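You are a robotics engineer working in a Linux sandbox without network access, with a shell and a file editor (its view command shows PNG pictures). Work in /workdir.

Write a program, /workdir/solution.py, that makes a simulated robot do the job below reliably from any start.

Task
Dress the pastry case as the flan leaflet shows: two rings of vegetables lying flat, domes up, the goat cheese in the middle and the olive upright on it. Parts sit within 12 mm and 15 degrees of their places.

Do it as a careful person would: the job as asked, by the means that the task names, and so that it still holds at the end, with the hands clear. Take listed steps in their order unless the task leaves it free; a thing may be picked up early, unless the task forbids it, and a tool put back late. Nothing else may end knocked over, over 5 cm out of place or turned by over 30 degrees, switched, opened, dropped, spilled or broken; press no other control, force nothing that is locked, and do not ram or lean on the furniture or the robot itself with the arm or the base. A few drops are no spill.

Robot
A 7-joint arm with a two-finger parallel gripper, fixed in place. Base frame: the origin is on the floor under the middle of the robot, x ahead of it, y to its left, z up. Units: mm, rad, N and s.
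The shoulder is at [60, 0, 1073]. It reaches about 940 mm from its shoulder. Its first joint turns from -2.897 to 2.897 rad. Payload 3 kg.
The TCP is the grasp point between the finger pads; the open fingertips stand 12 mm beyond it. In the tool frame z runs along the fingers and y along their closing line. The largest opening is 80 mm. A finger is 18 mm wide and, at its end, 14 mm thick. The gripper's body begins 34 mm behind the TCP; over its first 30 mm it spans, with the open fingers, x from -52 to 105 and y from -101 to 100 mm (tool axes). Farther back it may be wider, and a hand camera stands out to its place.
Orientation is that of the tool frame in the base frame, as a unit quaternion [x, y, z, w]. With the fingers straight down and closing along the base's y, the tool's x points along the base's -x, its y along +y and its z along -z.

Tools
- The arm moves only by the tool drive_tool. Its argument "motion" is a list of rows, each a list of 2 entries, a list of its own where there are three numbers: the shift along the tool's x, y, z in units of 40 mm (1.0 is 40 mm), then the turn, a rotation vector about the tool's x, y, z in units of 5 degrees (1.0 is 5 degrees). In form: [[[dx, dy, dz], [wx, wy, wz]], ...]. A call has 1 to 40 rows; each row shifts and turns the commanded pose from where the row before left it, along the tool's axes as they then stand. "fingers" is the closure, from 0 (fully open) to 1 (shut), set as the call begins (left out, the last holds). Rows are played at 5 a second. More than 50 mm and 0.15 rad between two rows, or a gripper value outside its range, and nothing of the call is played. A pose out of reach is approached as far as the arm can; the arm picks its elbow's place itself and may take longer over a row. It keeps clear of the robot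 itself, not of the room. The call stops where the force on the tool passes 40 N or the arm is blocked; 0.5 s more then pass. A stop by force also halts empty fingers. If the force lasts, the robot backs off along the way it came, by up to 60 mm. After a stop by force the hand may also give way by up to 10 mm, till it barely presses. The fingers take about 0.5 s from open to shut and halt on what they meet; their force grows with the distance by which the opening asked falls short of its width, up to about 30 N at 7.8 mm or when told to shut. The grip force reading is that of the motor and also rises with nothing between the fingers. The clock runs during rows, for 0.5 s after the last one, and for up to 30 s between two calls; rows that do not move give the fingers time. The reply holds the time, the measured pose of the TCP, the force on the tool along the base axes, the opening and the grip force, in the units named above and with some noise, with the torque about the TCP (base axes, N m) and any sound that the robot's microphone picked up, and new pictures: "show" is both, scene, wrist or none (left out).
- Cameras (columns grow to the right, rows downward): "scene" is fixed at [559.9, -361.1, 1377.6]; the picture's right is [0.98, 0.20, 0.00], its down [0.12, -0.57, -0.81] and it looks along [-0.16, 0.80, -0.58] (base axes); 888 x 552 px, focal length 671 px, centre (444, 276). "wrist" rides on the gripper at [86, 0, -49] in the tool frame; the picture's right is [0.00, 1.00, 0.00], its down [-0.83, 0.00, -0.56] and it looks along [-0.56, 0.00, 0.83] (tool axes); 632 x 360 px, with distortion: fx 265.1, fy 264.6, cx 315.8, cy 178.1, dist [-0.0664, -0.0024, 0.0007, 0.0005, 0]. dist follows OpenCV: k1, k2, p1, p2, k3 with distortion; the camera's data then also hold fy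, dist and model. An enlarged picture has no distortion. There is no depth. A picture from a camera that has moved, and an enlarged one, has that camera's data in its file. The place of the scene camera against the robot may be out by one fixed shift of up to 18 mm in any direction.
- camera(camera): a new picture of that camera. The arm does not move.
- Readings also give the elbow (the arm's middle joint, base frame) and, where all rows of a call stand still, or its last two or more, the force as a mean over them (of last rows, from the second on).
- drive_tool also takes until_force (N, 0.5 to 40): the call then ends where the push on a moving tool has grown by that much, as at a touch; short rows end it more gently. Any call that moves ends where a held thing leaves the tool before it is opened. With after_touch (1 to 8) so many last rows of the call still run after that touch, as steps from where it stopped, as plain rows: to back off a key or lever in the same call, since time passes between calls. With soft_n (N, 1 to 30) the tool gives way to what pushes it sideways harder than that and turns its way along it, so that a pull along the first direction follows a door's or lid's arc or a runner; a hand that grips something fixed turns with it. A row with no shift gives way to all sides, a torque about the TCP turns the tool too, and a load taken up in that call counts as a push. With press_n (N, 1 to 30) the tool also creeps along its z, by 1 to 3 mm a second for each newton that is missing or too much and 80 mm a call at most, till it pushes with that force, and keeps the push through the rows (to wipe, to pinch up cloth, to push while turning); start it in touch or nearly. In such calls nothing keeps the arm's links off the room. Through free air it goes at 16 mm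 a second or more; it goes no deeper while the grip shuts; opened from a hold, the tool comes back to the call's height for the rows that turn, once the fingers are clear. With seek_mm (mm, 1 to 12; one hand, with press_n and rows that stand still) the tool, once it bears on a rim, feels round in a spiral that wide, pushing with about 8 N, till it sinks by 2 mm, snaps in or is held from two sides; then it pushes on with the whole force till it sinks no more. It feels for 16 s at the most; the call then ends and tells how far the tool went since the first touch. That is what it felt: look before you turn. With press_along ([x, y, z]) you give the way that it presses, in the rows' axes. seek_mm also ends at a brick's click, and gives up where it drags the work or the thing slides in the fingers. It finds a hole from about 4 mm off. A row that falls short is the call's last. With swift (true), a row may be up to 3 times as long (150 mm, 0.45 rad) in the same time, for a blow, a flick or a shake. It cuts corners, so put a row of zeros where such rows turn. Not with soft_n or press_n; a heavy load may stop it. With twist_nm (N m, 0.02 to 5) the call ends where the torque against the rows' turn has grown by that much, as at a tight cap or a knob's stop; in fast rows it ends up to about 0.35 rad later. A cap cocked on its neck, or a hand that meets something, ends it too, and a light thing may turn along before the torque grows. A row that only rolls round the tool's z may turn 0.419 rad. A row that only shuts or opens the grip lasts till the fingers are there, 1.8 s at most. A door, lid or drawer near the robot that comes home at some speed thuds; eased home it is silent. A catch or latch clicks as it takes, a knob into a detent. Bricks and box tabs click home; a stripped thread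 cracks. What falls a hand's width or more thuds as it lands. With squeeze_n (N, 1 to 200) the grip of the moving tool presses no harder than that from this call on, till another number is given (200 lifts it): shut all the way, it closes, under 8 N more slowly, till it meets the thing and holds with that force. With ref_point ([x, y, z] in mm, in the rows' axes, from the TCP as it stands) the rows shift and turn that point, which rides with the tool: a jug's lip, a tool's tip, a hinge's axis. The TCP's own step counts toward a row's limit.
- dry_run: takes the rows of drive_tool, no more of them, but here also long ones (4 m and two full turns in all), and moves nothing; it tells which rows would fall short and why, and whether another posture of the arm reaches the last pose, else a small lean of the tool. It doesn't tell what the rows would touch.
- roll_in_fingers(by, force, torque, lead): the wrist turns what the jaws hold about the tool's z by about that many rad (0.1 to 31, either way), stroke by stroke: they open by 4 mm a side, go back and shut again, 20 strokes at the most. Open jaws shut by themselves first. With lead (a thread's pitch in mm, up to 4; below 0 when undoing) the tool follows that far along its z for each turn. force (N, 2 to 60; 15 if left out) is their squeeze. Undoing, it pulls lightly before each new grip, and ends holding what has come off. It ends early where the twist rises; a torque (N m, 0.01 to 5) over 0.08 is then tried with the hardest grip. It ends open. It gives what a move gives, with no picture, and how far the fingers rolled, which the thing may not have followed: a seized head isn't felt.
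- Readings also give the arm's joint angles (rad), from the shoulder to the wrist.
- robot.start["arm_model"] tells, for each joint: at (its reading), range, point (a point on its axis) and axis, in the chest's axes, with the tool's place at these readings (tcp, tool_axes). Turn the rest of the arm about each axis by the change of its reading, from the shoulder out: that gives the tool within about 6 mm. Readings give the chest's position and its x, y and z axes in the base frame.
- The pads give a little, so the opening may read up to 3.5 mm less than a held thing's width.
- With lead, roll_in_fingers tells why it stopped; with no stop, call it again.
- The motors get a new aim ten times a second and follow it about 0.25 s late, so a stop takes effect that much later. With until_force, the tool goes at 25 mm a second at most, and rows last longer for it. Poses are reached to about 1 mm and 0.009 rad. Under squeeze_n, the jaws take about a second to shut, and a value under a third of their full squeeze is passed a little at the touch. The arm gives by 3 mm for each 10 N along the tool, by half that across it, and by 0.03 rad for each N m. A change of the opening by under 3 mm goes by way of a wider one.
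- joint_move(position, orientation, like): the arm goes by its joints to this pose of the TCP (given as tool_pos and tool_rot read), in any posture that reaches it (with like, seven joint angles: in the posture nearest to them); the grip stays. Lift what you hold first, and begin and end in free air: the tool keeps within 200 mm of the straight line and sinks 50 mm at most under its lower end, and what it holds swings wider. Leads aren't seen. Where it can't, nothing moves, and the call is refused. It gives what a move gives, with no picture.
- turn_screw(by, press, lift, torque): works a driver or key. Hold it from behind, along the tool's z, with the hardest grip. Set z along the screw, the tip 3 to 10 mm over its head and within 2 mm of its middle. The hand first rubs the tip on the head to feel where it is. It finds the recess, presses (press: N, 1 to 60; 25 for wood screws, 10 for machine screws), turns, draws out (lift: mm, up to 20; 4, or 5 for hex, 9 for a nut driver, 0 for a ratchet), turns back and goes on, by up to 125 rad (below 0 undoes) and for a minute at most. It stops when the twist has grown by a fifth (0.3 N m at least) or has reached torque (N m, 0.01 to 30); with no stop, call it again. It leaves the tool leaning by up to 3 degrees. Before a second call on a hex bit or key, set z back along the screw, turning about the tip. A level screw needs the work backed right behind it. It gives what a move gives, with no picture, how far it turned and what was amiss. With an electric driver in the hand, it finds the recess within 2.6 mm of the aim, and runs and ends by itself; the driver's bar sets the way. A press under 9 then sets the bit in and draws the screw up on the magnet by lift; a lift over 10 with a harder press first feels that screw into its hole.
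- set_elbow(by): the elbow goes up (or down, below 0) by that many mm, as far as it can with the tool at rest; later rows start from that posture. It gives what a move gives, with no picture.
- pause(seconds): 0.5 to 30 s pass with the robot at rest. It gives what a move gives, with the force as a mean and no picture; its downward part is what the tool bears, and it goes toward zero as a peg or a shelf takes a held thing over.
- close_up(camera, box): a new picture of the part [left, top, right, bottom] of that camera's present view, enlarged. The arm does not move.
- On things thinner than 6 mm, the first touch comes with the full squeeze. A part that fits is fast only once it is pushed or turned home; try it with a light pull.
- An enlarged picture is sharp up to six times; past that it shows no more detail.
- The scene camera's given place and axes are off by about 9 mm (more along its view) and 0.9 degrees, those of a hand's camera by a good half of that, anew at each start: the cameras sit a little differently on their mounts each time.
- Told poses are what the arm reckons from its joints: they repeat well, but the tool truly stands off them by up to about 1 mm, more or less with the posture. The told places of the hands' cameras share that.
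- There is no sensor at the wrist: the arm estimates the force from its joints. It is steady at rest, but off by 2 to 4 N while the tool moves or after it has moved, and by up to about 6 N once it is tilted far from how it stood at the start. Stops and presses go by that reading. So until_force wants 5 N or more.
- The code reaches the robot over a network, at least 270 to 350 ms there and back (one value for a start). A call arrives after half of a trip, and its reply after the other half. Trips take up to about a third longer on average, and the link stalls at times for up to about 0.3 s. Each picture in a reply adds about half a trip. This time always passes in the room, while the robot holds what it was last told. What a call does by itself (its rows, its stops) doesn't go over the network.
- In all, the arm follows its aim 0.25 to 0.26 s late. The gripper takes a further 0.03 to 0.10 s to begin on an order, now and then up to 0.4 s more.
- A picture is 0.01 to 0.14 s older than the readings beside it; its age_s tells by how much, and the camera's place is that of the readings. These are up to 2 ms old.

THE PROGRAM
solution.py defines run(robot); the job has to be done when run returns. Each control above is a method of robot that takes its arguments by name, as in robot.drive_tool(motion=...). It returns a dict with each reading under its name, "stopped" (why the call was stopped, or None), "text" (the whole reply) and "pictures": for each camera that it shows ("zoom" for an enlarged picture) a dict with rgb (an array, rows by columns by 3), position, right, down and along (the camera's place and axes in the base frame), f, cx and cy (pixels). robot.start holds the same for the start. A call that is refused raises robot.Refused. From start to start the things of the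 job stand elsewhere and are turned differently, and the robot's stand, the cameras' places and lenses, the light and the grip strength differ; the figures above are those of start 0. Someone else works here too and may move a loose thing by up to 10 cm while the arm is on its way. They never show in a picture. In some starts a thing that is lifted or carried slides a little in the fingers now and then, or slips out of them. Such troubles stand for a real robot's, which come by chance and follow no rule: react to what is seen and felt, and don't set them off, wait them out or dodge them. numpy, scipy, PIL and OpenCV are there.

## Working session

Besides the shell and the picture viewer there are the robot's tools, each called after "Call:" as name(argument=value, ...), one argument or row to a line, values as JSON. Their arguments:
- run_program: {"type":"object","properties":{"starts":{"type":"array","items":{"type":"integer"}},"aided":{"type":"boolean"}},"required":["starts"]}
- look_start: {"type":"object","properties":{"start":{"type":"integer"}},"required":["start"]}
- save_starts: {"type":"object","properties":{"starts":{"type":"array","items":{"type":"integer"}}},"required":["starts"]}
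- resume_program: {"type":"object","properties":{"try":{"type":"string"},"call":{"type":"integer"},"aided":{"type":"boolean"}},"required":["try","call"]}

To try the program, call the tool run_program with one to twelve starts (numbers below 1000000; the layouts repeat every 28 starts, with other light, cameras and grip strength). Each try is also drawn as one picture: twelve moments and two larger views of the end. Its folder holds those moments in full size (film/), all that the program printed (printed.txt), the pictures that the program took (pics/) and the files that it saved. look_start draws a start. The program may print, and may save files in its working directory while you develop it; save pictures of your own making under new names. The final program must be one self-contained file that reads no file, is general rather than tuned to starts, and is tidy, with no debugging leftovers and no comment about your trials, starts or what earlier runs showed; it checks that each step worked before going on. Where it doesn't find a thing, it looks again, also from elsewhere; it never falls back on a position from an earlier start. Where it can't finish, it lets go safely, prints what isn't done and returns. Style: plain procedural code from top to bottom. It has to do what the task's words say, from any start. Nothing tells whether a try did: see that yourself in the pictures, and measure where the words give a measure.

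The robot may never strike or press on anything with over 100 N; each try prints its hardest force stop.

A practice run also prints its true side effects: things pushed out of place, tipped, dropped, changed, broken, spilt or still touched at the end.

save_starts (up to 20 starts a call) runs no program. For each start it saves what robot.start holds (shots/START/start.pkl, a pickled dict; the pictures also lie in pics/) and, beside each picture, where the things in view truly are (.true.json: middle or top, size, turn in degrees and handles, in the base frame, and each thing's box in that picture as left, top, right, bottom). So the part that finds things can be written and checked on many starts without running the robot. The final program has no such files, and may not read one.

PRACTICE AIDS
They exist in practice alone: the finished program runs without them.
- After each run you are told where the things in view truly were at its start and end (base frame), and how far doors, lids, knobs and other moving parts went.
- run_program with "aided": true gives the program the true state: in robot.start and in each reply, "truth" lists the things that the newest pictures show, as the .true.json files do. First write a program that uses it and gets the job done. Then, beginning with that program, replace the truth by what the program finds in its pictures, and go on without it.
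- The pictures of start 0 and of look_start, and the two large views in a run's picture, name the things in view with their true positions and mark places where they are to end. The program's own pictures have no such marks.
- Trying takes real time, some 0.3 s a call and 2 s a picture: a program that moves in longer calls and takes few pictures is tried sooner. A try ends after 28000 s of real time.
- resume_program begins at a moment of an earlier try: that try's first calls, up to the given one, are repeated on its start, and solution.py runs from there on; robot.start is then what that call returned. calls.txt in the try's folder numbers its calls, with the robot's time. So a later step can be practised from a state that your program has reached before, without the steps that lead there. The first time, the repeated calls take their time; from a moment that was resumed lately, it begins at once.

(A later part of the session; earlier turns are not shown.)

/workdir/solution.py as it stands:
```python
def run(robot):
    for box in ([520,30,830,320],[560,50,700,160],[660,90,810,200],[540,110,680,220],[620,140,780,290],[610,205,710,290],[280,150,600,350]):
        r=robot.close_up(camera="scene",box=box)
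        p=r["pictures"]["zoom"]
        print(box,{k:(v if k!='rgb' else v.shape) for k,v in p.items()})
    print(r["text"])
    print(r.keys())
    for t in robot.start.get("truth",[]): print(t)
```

View /workdir/work/m0.png

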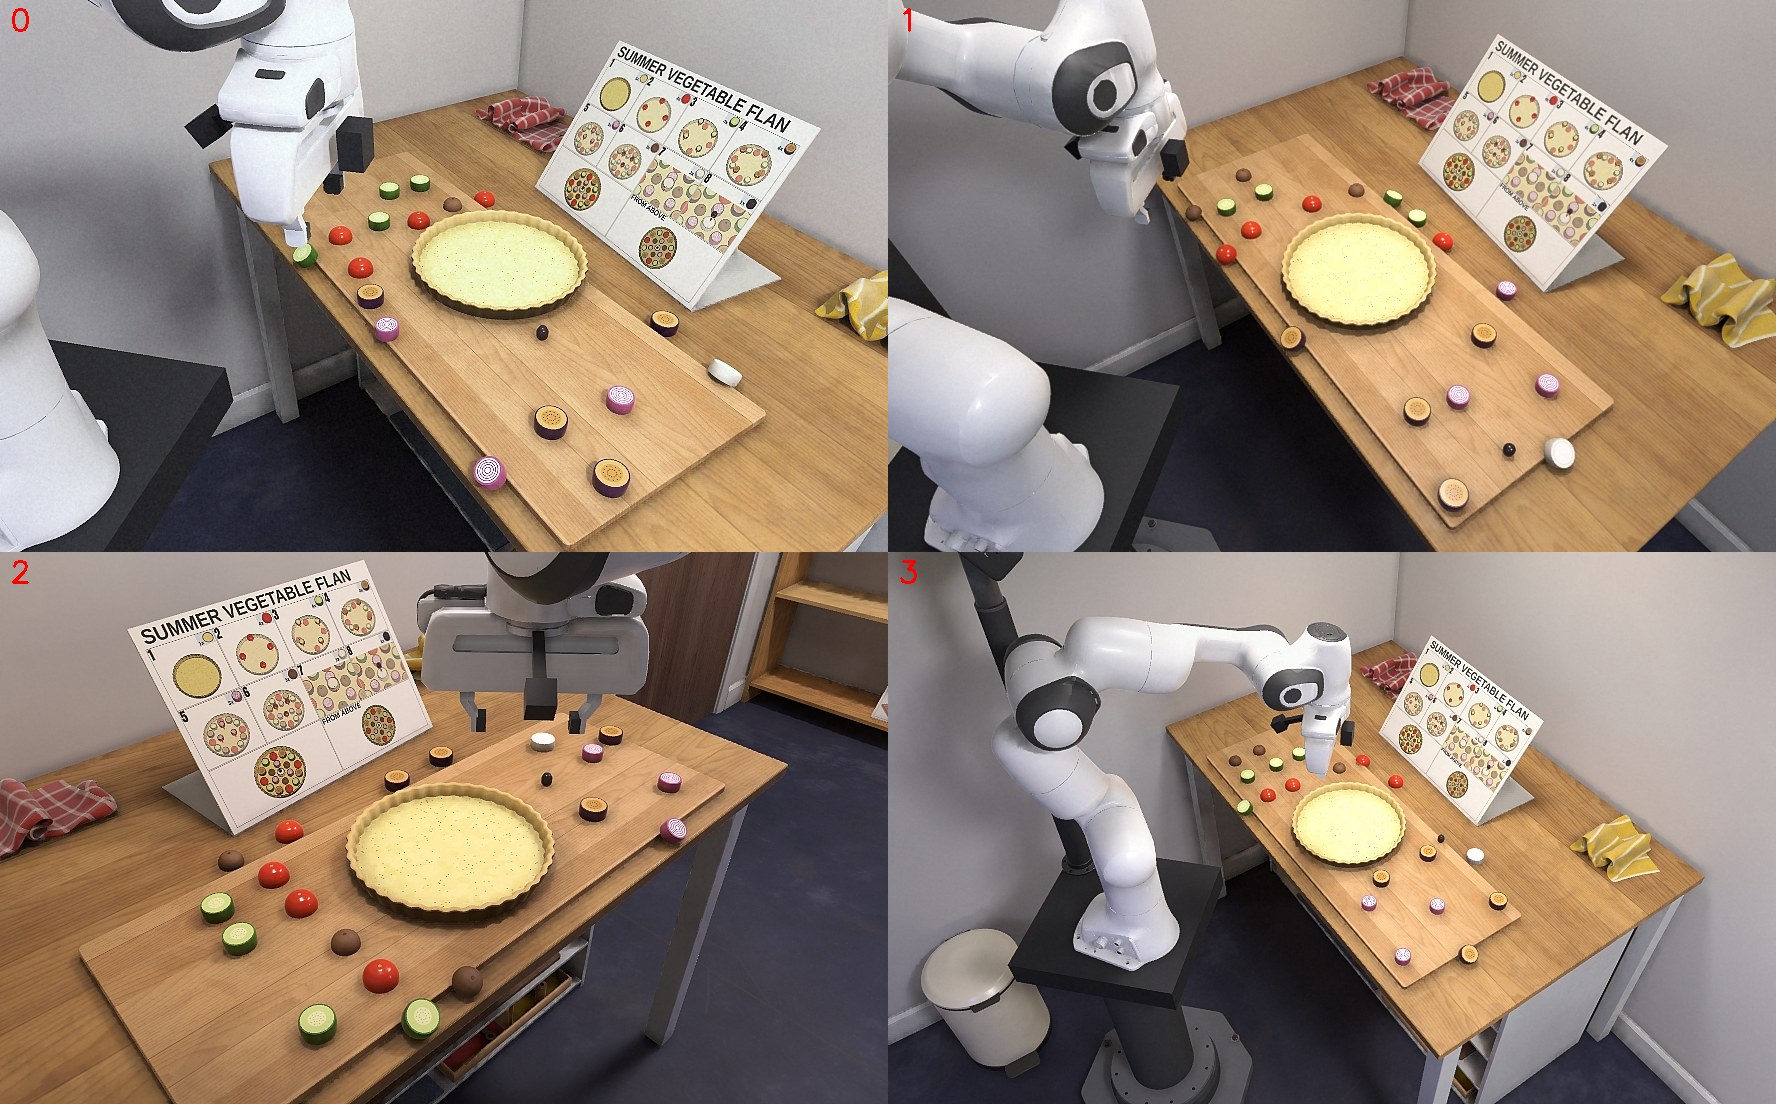

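View /workdir/work/m4.png

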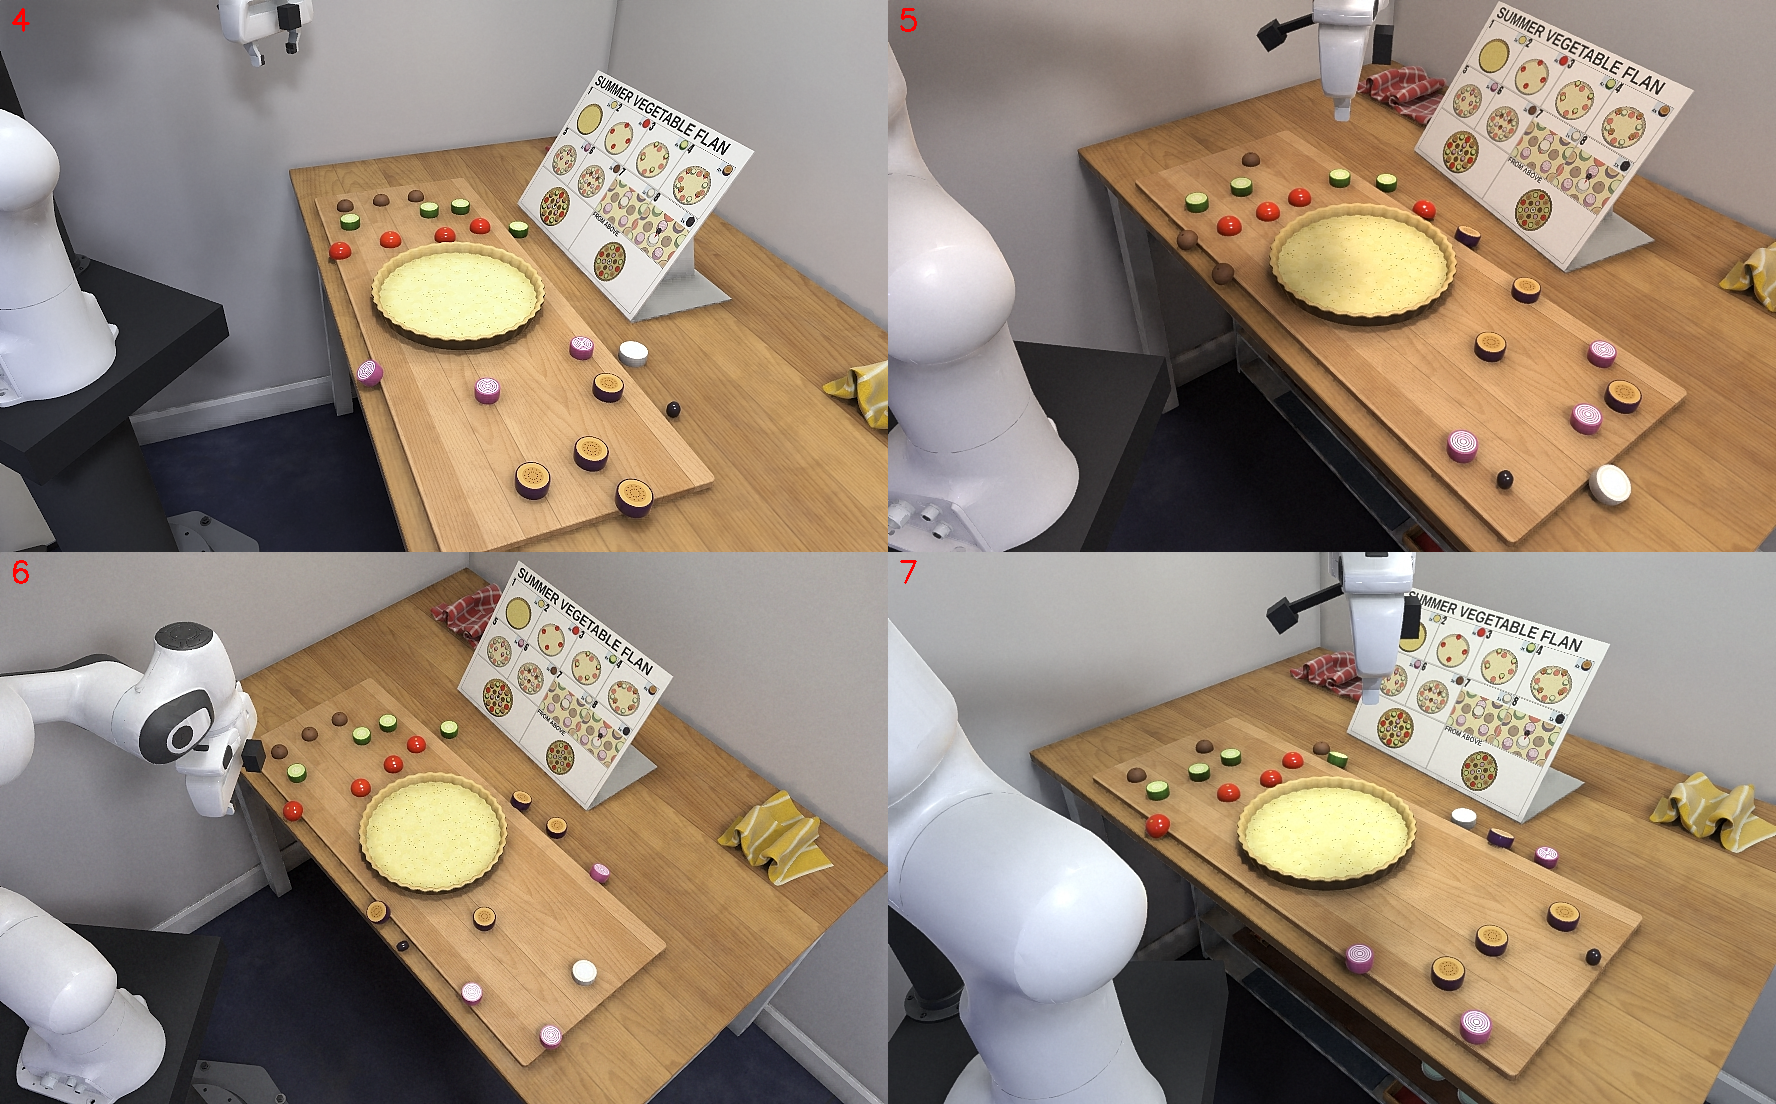

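View /workdir/work/m8.png

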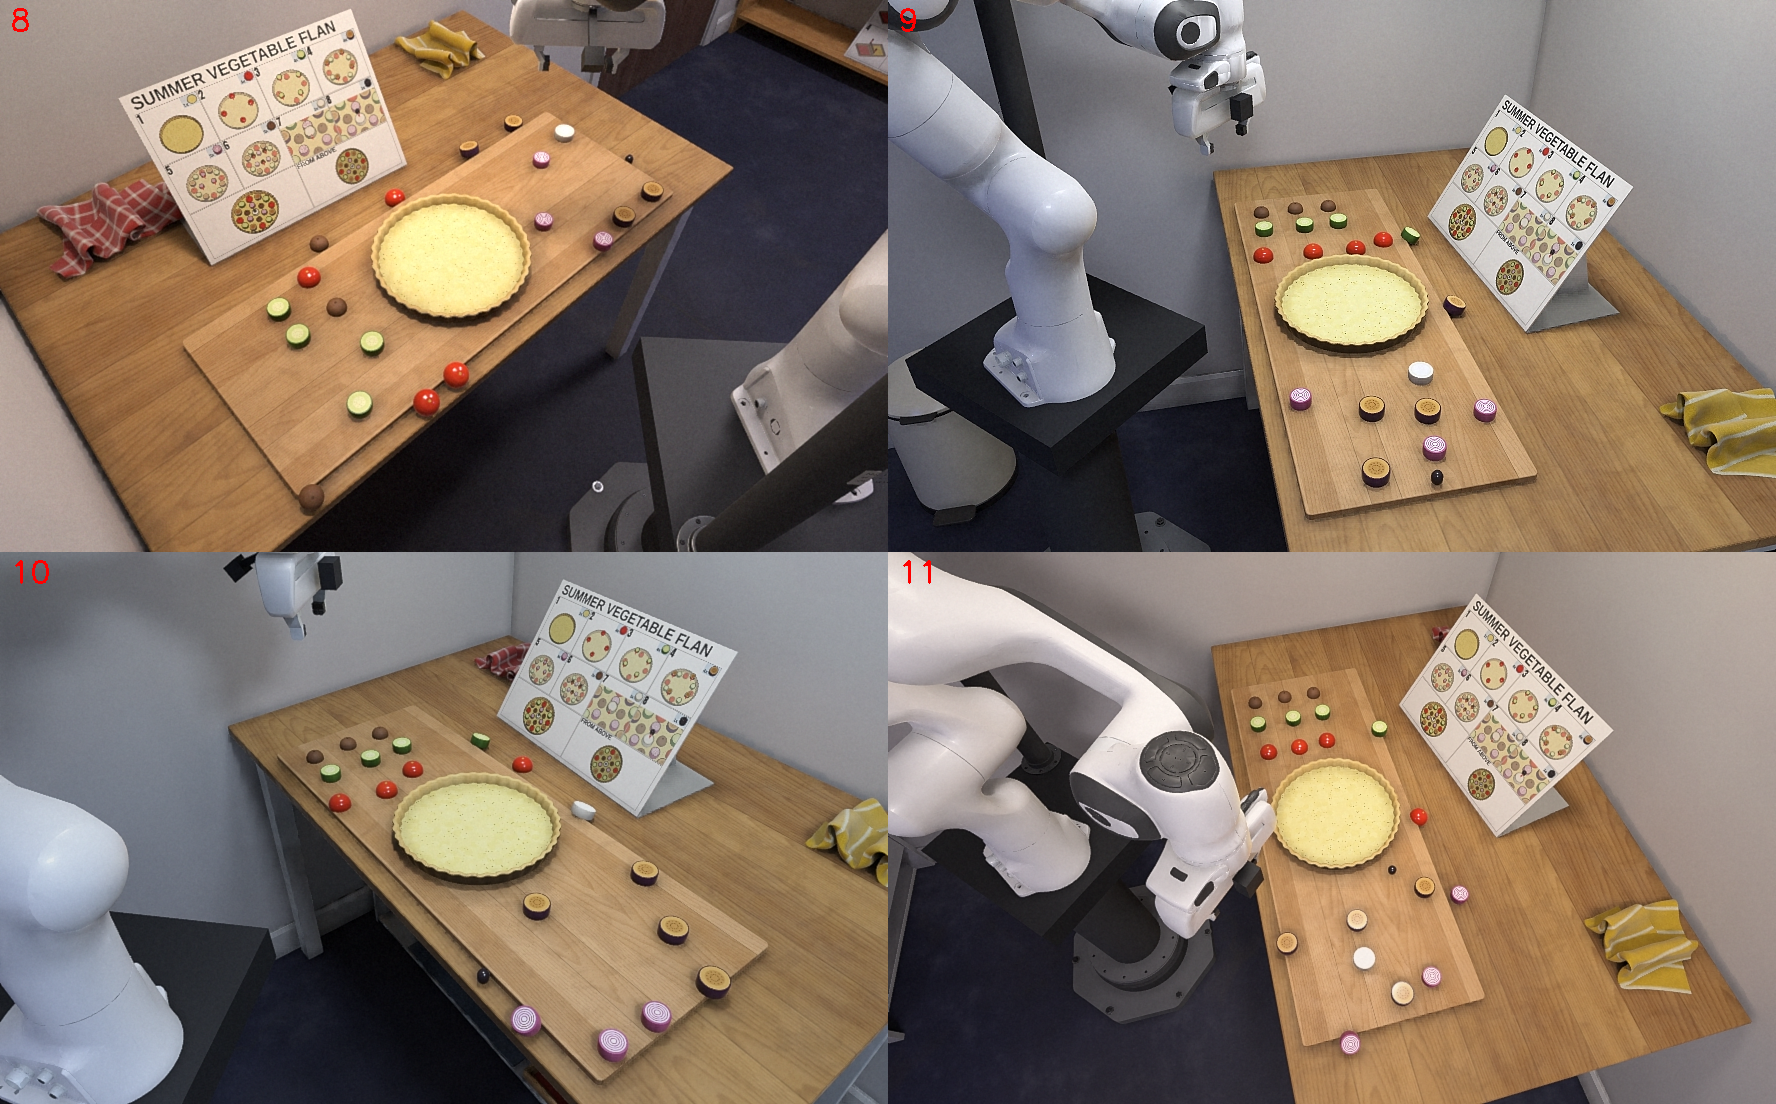

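```bash
cd /workdir; cat > work/leaf.py <<'E'
import cv2,numpy as np,json
def cam(n):
    c=json.load(open(f'runs/003_start0/pics/{n}.json')); return c,cv2.imread(f'runs/003_start0/pics/{n}.png')
c,im=cam('001_zoom')
R=np.array([c['right'],c['down'],c['along']]);P=np.array(c['position'])
def ray(c,u,v): return R.T@np.array([(u-c['cx'])/c['f'],(v-c['cy'])/c['f'],1])
cor=[(377,20),(761,187),(513,533),(217,299)]
rs=[ray(c,*p) for p in cor]
# parallelogram
A=np.array([rs[1],-rs[2],rs[3]]).T
s=np.linalg.solve(A,rs[0]); pts=[rs[0],rs[1]*s[0],rs[2]*s[1],rs[3]*s[2]]
k=(752-P[2])/((pts[2][2]+pts[3][2])/2); pts=[P+k*p for p in pts]
print(np.round(pts)); ex=pts[1]-pts[0]; ey=pts[3]-pts[0]
print(np.linalg.norm(ex),np.linalg.norm(ey),ex/np.linalg.norm(ex),ey/np.linalg.norm(ey))
W,H=np.linalg.norm(ex),np.linalg.norm(ey)
def rect(n,x0,y0,x1,y1,s):
    c,im=cam(n)
    X,Y=np.meshgrid(np.arange(x0,x1,1/s),np.arange(y0,y1,1/s))
    Q=pts[0]+X[...,None]*ex/W+Y[...,None]*ey/H
    q=(Q-P)@R.T
    return cv2.remap(im,(q[...,0]/q[...,2]*c['f']+c['cx']).astype('f4'),(q[...,1]/q[...,2]*c['f']+c['cy']).astype('f4'),cv2.INTER_CUBIC)
a=rect('001_zoom',0,0,W,H,2.2)
b=rect('006_zoom',W*.74-55,H*.83-55,W*.74+55,H*.83+55,7)
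h=max(a.shape[0],b.shape[0])
cv2.imwrite('work/leaf.png',np.hstack([np.pad(a,((0,h-a.shape[0]),(0,0),(0,0))),np.pad(b,((0,h-b.shape[0]),(0,0),(0,0)))]))
cv2.imwrite('work/leafb.png',b)
E
python3 work/leaf.py
```

```text
[[ 626.  911. 1020.]
 [ 890.  577. 1014.]
 [ 767.  490.  749.]
 [ 503.  824.  755.]]
425.8703336761238 304.7394196070501 [ 0.62080144 -0.78381808 -0.01532287] [-0.40307294 -0.28499084 -0.86966225]
```

View /workdir/work/leaf.png

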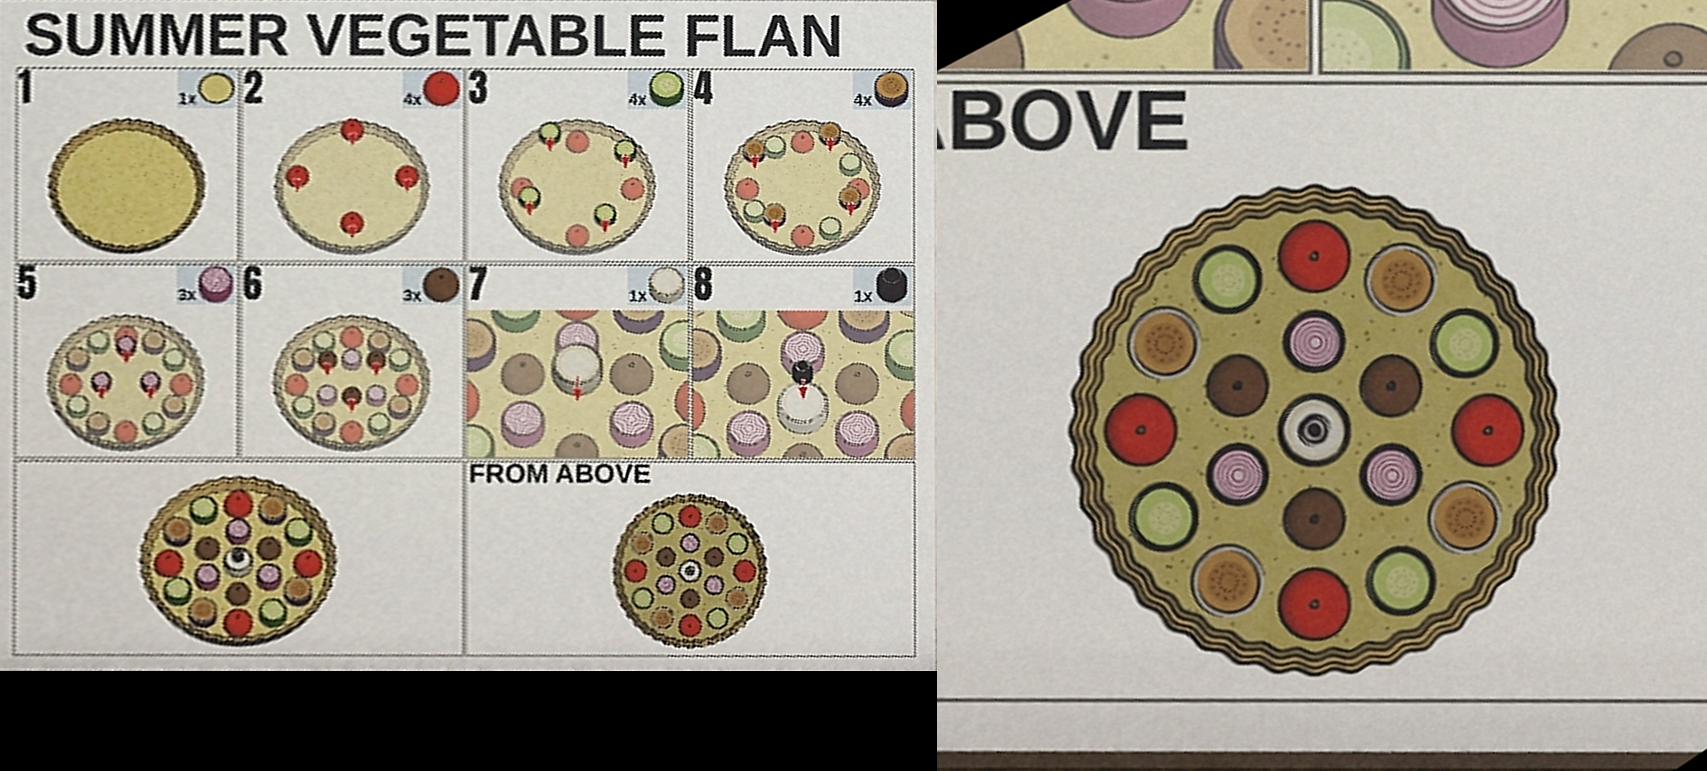

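```bash
cd /workdir; cat > work/base.py <<'E'
import numpy as np, pickle
from scipy.spatial.transform import Rotation as Rot
def pose(r): return np.array(r["tool_pos"],float), Rot.from_quat(r["tool_rot"]).as_matrix()
def down(yaw,pitch=0):
    # yaw: direction in which the camera looks out; pitch>0: camera looks more steeply down
    return Rot.from_euler('z',yaw).as_matrix()@np.diag([-1.,1,-1])@Rot.from_euler('y',pitch).as_matrix()
def rows(p0,R0,p1,R1,step=45,turn=0.14):
    w=Rot.from_matrix(R0.T@R1).as_rotvec()
    n=max(1,int(np.ceil(max(np.linalg.norm(p1-p0)/step,np.linalg.norm(w)/turn))))
    out=[];R=R0
    for i in range(n):
        out.append([list(R.T@(p1-p0)/n/40),list(np.degrees(w/n)/5)])
        R=R@Rot.from_rotvec(w/n).as_matrix()
    return out
S={}
def go(robot,p,R,step=45,**k):
    p0,R0=pose(S['r']); m=rows(p0,R0,np.array(p,float),R,step)
    while len(m)>39:
        robot.drive_tool(motion=m[:39]); m=m[39:]
    r=robot.drive_tool(motion=m+[[[0,0,0],[0,0,0]]],**k); S['r']=r
    p1,R1=pose(r)
    print('go',np.round(p,1),'err',np.round(p1-p,1),np.round(np.degrees(Rot.from_matrix(R.T@R1).as_rotvec()),2),r['stopped'],r['force'],r['width'],r['grip_force'],r['joint angles'],r['clock'])
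    return r
def proj(pic,X):
    q=np.array([pic['right'],pic['down'],pic['along']])@(np.array(X)-pic['position'])
    return q[:2]/q[2]*pic['f']+[pic['cx'],pic['cy']]
E
cat work/base.py > solution.py; cat >> solution.py <<'E'
def run(robot):
    S['r']=robot.start
    T=robot.start['truth']; C=np.array(T[0]['centre']); a=np.radians(45)
    u=np.array([np.sin(a),-np.cos(a),0]); v=np.array([np.cos(a),np.sin(a),0])
    log=[]
    for du in (0,-250,250):
        R=down(a,np.radians(20))
        cam=C+u*du-v*60+[0,0,400]
        r=go(robot,cam-R@[86,0,-49],R,show='wrist'); log.append(r)
        z=robot.close_up(camera='wrist',box=[158,60,474,240]); log.append(z)
    print(r['text'])
    for yaw in (a,a+np.pi/2,a-np.pi/4):
        r=go(robot,C+u*200+[0,0,120],down(yaw),show='both',fingers=0.4); log.append(r)
        x,y=proj(r['pictures']['scene'],pose(r)[0]+[0,0,40])
        log.append(robot.close_up(camera='scene',box=[int(x-130),int(y-80),int(x+130),int(y+80)]))
        x,y=proj(r['pictures']['scene'],pose(r)[0]+[0,0,10])
        log.append(robot.close_up(camera='scene',box=[int(x-74),int(y-46),int(x+74),int(y+46)]))
    pickle.dump(log,open('log.pkl','wb'))
E
```

```text
(no output)
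```

Call:
run_program(
  starts=[7],
  aided=true,
)

```text
start 7: the program ran to its end; ended at 25 s after 15 calls; force stops 0; side effects: none; picture: runs/004_start7/film.png
truly, at the start (base frame, mm): pastry case middle [297.0, 453.0, 775.0], turned -45.0 degrees; tomato half middle [27.0, 478.0, 769.0], turned -30.0 degrees; courgette round middle [11.0, 574.0, 770.0], turned 93.0 degrees; aubergine round middle [437.0, 164.0, 770.0], turned -136.0 degrees; tomato half middle [131.0, 568.0, 772.0], turned 39.0 degrees; courgette round middle [73.0, 632.0, 770.0], turned -82.0 degrees; aubergine round middle [564.0, 435.0, 766.0], turned 56.0 degrees; tomato half middle [201.0, 612.0, 772.0], turned -9.0 degrees; courgette round middle [123.0, 685.0, 770.0], turned -22.0 degrees; aubergine round middle [604.0, 257.0, 770.0], turned -17.0 degrees; tomato half middle [237.0, 676.0, 772.0], turned -38.0 degrees; courgette round middle [319.0, 686.0, 765.0], turned -55.0 degrees; aubergine round middle [501.0, 216.0, 770.0], turned -96.0 degrees; onion round middle [455.0, 88.0, 770.0], turned -18.0 degrees; mushroom cap middle [-38.0, 630.0, 771.0], turned -117.0 degrees; onion round middle [334.0, 190.0, 770.0], turned 2.0 degrees
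truly, at the end (base frame, mm): pastry case middle [297.0, 453.0, 775.0], turned -45.0 degrees; tomato half middle [27.0, 478.0, 769.0], turned -30.0 degrees; courgette round middle [11.0, 574.0, 770.0], turned 93.0 degrees; aubergine round middle [437.0, 164.0, 770.0], turned -136.0 degrees; tomato half middle [131.0, 568.0, 772.0], turned 39.0 degrees; courgette round middle [73.0, 632.0, 770.0], turned -82.0 degrees; aubergine round middle [564.0, 435.0, 766.0], turned 56.0 degrees; tomato half middle [201.0, 612.0, 772.0], turned -9.0 degrees; courgette round middle [123.0, 685.0, 770.0], turned -22.0 degrees; aubergine round middle [604.0, 257.0, 770.0], turned -17.0 degrees; tomato half middle [237.0, 676.0, 772.0], turned -38.0 degrees; courgette round middle [319.0, 686.0, 765.0], turned -55.0 degrees; aubergine round middle [501.0, 216.0, 770.0], turned -96.0 degrees; onion round middle [455.0, 88.0, 770.0], turned -18.0 degrees; mushroom cap middle [-38.0, 630.0, 771.0], turned -117.0 degrees; onion round middle [334.0, 190.0, 770.0], turned 2.0 degrees
go [ 299.9  455.9 1099.5] err [-0.2 -0.3 -0.1] [-0.01  0.18 -0.01] None [0.4, 0.2, 0.6] 80.1 0.1 [1.056, 0.093, -0.005, 1.834, 0.091, 1.555, 0.248] 2.4
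go [ 123.1  632.6 1099.5] err [-0.6  0.2  0.4] [ 0.02 -0.17 -0.  ] None [0.2, -0.5, 1.3] 80.1 0.0 [1.274, 0.466, 0.178, 1.325, 0.129, 1.634, 0.649] 5.5
go [ 476.6  279.1 1099.5] err [ 0.3 -1.1  0.2] [-0.09 -0.22 -0.02] None [0.8, 2.1, 0.7] 80.1 0.2 [0.749, 0.054, -0.141, 1.883, -0.051, 1.546, -0.168] 9.7
clock: 9.7
tool_pos: [476.9, 278.0, 1099.7]
tool_rot: [-0.377, 0.91, -0.065, -0.159]
force: [0.8, 2.1, 0.7]
ft_torque: [-0.22, 0.11, -0.11]
width: 80.1
grip_force: 0.2
joint angles: [0.749, 0.054, -0.141, 1.883, -0.051, 1.546, -0.168]
elbow: [140.0, 59.0, 1384.1]
joints allow a turn about the tool's z of: [2.094, -3.491]
chest position: [-0.1, 0.0, 1073.0]
chest axes: [[1.0, -0.0001, 0.0], [0.0001, 1.0, 0.0], [0.0, 0.0, 1.0]]
go [438.4 311.6 895. ] err [-1.  -0.5  0. ] [0.14 0.55 0.23] None [-0.4, 2.1, -1.1] 47.9 0.0 [0.883, 0.127, -0.19, 2.428, 0.037, 0.597, -0.117] 12.5
go [438.4 311.6 895. ] err [ 0.6  0.1 -0.4] [ 0.47 -0.07 -0.23] None [1.0, 0.7, -0.7] 47.9 0.1 [0.719, 0.124, -0.031, 2.436, 0.012, 0.572, -1.681] 17.4
go [438.4 311.6 895. ] err [ 0.4  0.7 -0.2] [ 0.   -0.11  0.23] None [0.0, 1.7, -1.2] 47.9 0.0 [0.859, 0.127, -0.166, 2.429, 0.037, 0.586, 0.667] 23.3
```

```bash
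cd /workdir; ls runs/004_start7 runs/004_start7/pics | grep -v json; cat > work/tile.py <<'E'
import sys,cv2,numpy as np
def tile(ims,n,out):
    h=max(i.shape[0] for i in ims);w=max(i.shape[1] for i in ims)
    ims=[np.pad(i,((0,h-i.shape[0]),(0,w-i.shape[1]),(0,0))) for i in ims]
    while len(ims)%n: ims.append(ims[0]*0)
    cv2.imwrite(out,np.vstack([np.hstack(ims[i:i+n]) for i in range(0,len(ims),n)]))
if __name__=='__main__':
    tile([cv2.imread(f) for f in sys.argv[3:]],int(sys.argv[1]),sys.argv[2])
E
cd runs/004_start7/pics; python3 ../../../work/tile.py 2 ../../../work/t.png 001_wrist.png 002_zoom.png 003_wrist.png 004_zoom.png 005_wrist.png 006_zoom.png; cat 001_wrist.json 002_zoom.json
```

```text
runs/004_start7:
calls.txt
film
film.png
log.pkl
pics
printed.txt
solution.py

runs/004_start7/pics:
000_scene.png
000_wrist.png
001_wrist.png
002_zoom.png
003_wrist.png
005_zoom.png
006_wrist.png
007_zoom.png
008_scene.png
008_wrist.png
009_zoom.png
010_zoom.png
011_scene.png
011_wrist.png
012_zoom.png
013_zoom.png
014_scene.png
014_wrist.png
015_zoom.png
016_zoom.png
{"position": [253.5, 410.6, 1175.2], "right": [-0.7083, 0.7059, 0.0007], "down": [0.6848, 0.6868, 0.2436], "along": [0.1715, 0.173, -0.9699], "f": 265.1, "cx": 315.8, "cy": 178.1, "fy": 264.6, "dist": [-0.0664, -0.0024, 0.0007, 0.0005, 0], "model": "radial", "age_s": 0.032}{"position": [253.5, 410.4, 1175.3], "right": [-0.707, 0.7073, 0.001], "down": [0.6861, 0.6853, 0.2444], "along": [0.1721, 0.1734, -0.9697], "f": 505.4, "cx": 315.9, "cy": 235.6, "age_s": 0.039}[ WARN:0@0.040] global loadsave.cpp:275 findDecoder imread_('004_zoom.png'): can't open/read file: check file path/integrity
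[ WARN:0@0.040] global loadsave.cpp:275 findDecoder imread_('005_wrist.png'): can't open/read file: check file path/integrity
[ WARN:0@0.040] global loadsave.cpp:275 findDecoder imread_('006_zoom.png'): can't open/read file: check file path/integrity
Traceback (most recent call last):
  File "/workdir/runs/004_start7/pics/../../../work/tile.py", line 8, in <module>
    tile([cv2.imread(f) for f in sys.argv[3:]],int(sys.argv[1]),sys.argv[2])
    ~~~~^^^^^^^^^^^^^^^^^^^^^^^^^^^^^^^^^^^^^^^^^^^^^^^^^^^^^^^^^^^^^^^^^^^^
  File "/workdir/runs/004_start7/pics/../../../work/tile.py", line 3, in tile
    h=max(i.shape[0] for i in ims);w=max(i.shape[1] for i in ims)
  File "/workdir/runs/004_start7/pics/../../../work/tile.py", line 3, in <genexpr>
    h=max(i.shape[0] for i in ims);w=max(i.shape[1] for i in ims)
          ^^^^^^^
AttributeError: 'NoneType' object has no attribute 'shape'
```

View /workdir/work/t.png

```text
The path /workdir/work/t.png does not exist. Please provide a valid path.
```

```bash
cd /workdir/runs/004_start7/pics; python3 ../../../work/tile.py 2 ../../../work/t.png 001_wrist.png 002_zoom.png 003_wrist.png 005_zoom.png 006_wrist.png 007_zoom.png; python3 ../../../work/tile.py 2 ../../../work/t2.png 009_zoom.png 012_zoom.png 015_zoom.png 016_zoom.png; cat ../calls.txt | cut -c1-150
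```

```text
1 2.4 s drive_tool
2 3.0 s close_up
3 5.5 s drive_tool
4 6.1 s close_up
5 9.7 s drive_tool
6 10.2 s close_up
7 12.5 s drive_tool
8 13.2 s close_up
9 13.7 s close_up
10 17.4 s drive_tool
11 18.1 s close_up
12 18.6 s close_up
13 23.3 s drive_tool
14 24.0 s close_up
15 24.5 s close_up
```

View /workdir/work/t.png

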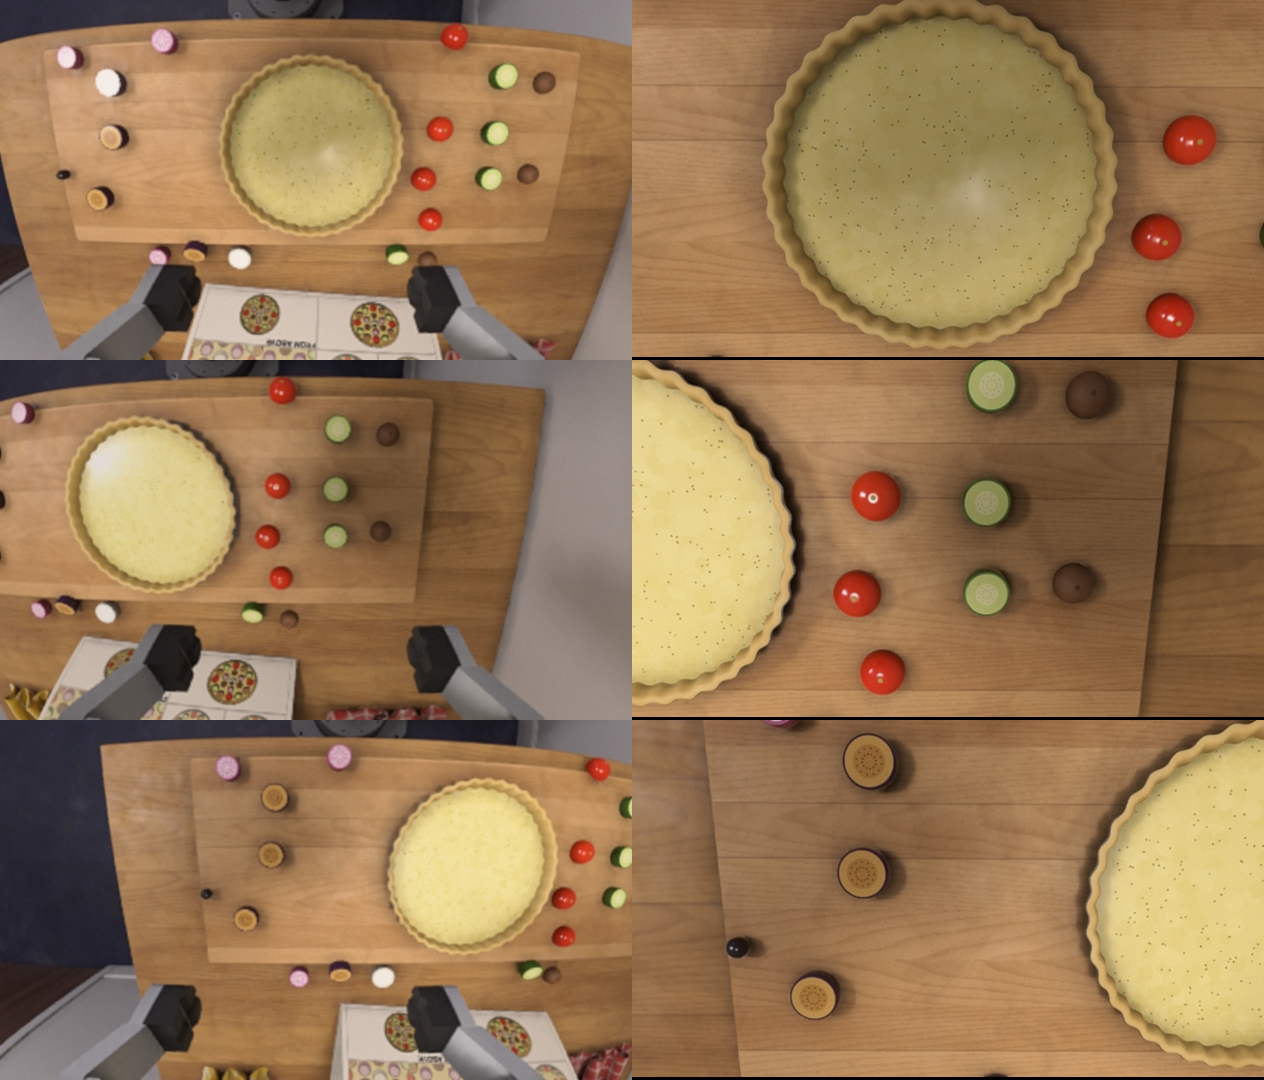

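View /workdir/work/t2.png

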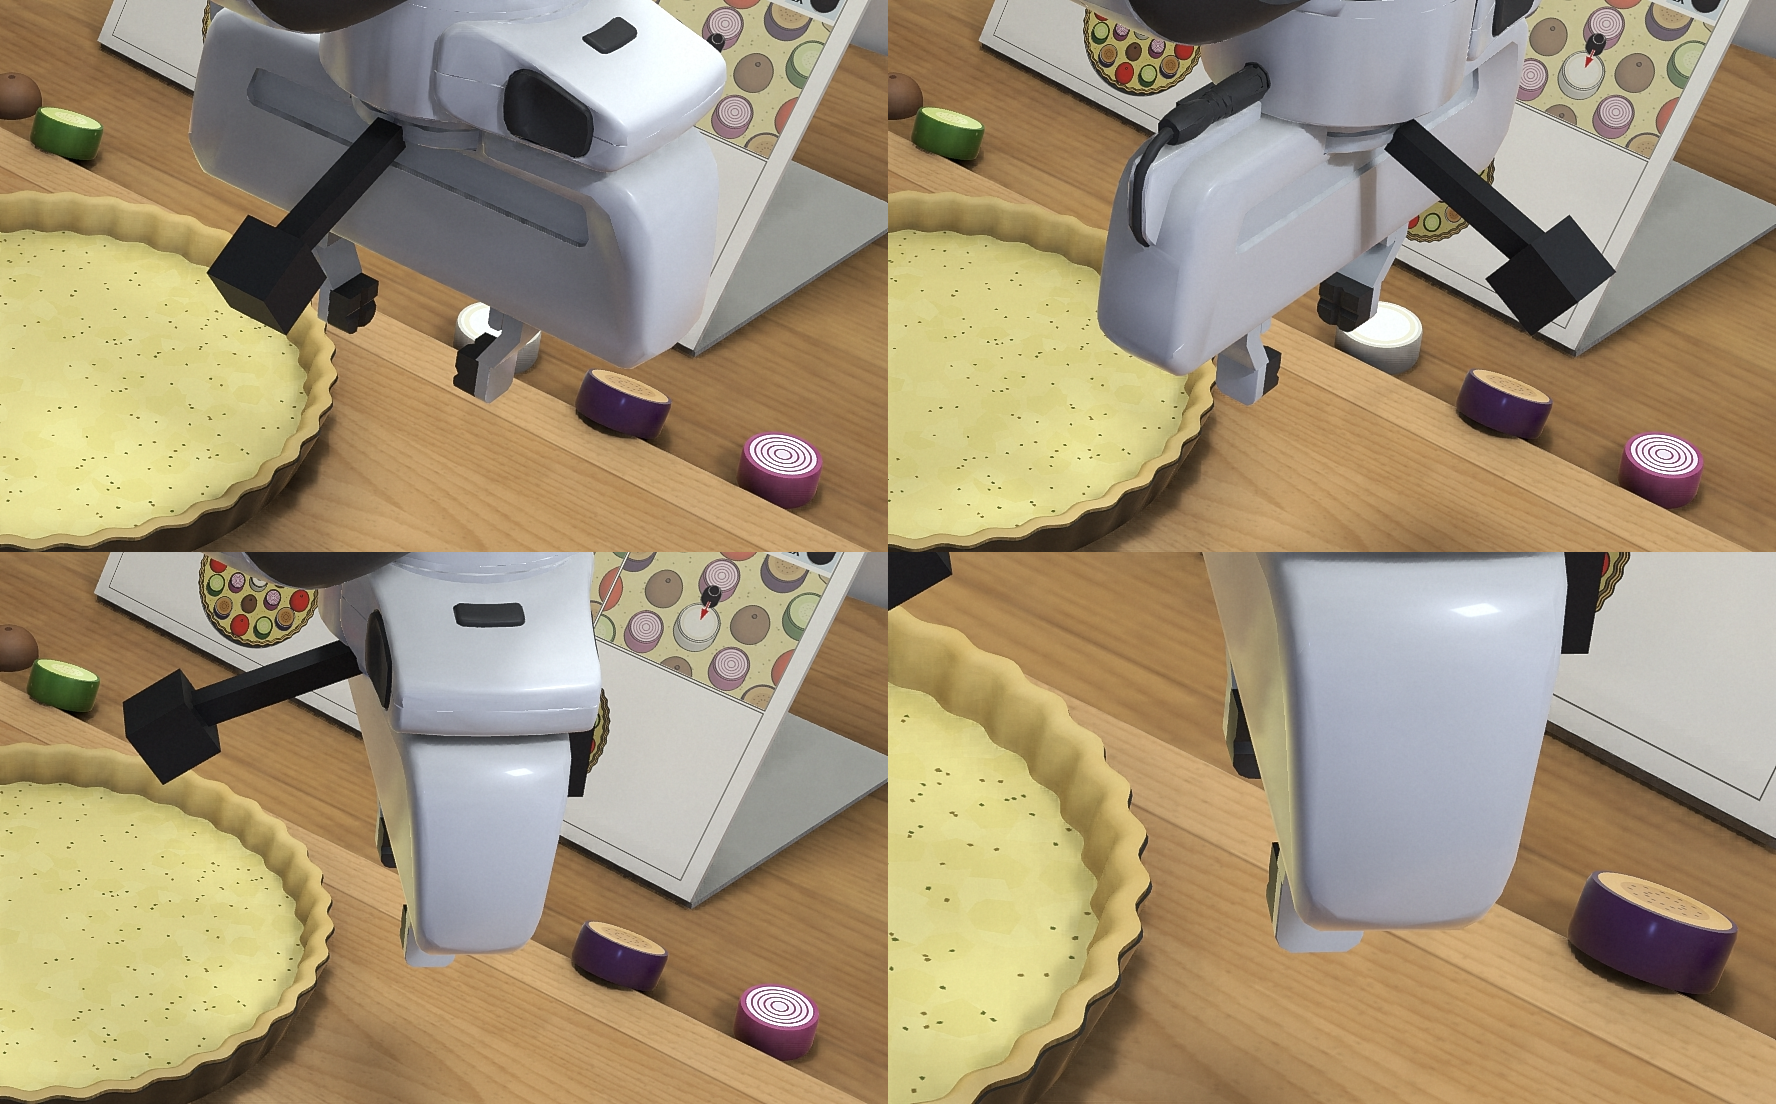

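```bash
cd /workdir; sed -i "s/^    print('go'.*/    S.setdefault('log',[]).append(('go',np.array(p,float),R,{k:v for k,v in r.items() if k!='pictures'}))/" work/base.py; cat work/base.py > solution.py; cat >> solution.py <<'E'
def run(robot):
    S['r']=robot.start
    T=robot.start['truth']; C=np.array(T[0]['centre']); a=np.radians(45)
    u=np.array([np.sin(a),-np.cos(a),0]); v=np.array([np.cos(a),np.sin(a),0])
    log=[]; things={}
    def note(r):
        for t in r.get('truth',[]): things[(t['name'],)+tuple(t['centre'])]=t
    note(robot.start)
    def snap(tag):
        r=robot.camera(camera='wrist'); note(r); log.append((tag,r['pictures']['wrist'],S['r']['tool_pos'],S['r']['width'])); return r
    p,R=pose(S['r']); go(robot,[p[0],p[1],max(p[2],1080)],R)
    for du,dv,h in ((0,-60,400),(-270,-30,330),(270,-30,330)):
        R=down(a,np.radians(25))
        go(robot,C+u*du+v*dv+[0,0,h]-R@[86,0,-49],R); snap('survey')
        if du:
            note(robot.close_up(camera='wrist',box=[100,0,532,246] ))
            note(robot.close_up(camera='wrist',box=[100,110,532,356] ))
    for yaw,pitch,h in ((a-1.4,0.0,210),(a,0.6,230),(a+1.6,0.0,210),(a,-0.15,190)):
        R=down(yaw,pitch)
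        d=R@np.array([-np.sin(0.45),0,np.cos(0.45)])
        go(robot,C-d*h/-d[2]-R@[86,0,-49],R); snap('cal')
    seen=set()
    L=sorted(things.values(),key=lambda t:np.array(t['centre'])@u)
    for t in L:
        if t['name']=='pastry case' or max(t['size'])>60: continue
        if t['tilt']<5 and t['name'] in seen and t['foot_top_z'][0]>755: continue
        seen.add(t['name']); c=np.array(t['centre'])
        go(robot,c-v*50+[0,0,130],down(a+0.5)); snap(('A',t))
        go(robot,c+[0,0,55],down(a),fingers=0.2); snap(('B',t))
        if 'oliv' in t['name'] or 'chee' in t['name']:
            x,y=proj(log[-1][1],c); r=robot.close_up(camera='wrist',box=[int(x-88),int(y-50),int(x+88),int(y+50)]); log.append((('Z',t),r['pictures']['zoom'],S['r']['tool_pos'],0))
        go(robot,c+[0,0,100],down(a),fingers=0)
    pickle.dump(dict(log=log,things=list(things.values()),moves=S['log'],start=robot.start),open('log.pkl','wb'))
    print(len(things),[t for t in things.values() if 'oliv' in t['name'] or 'chee' in t['name']])
E
```

```text
(no output)
```

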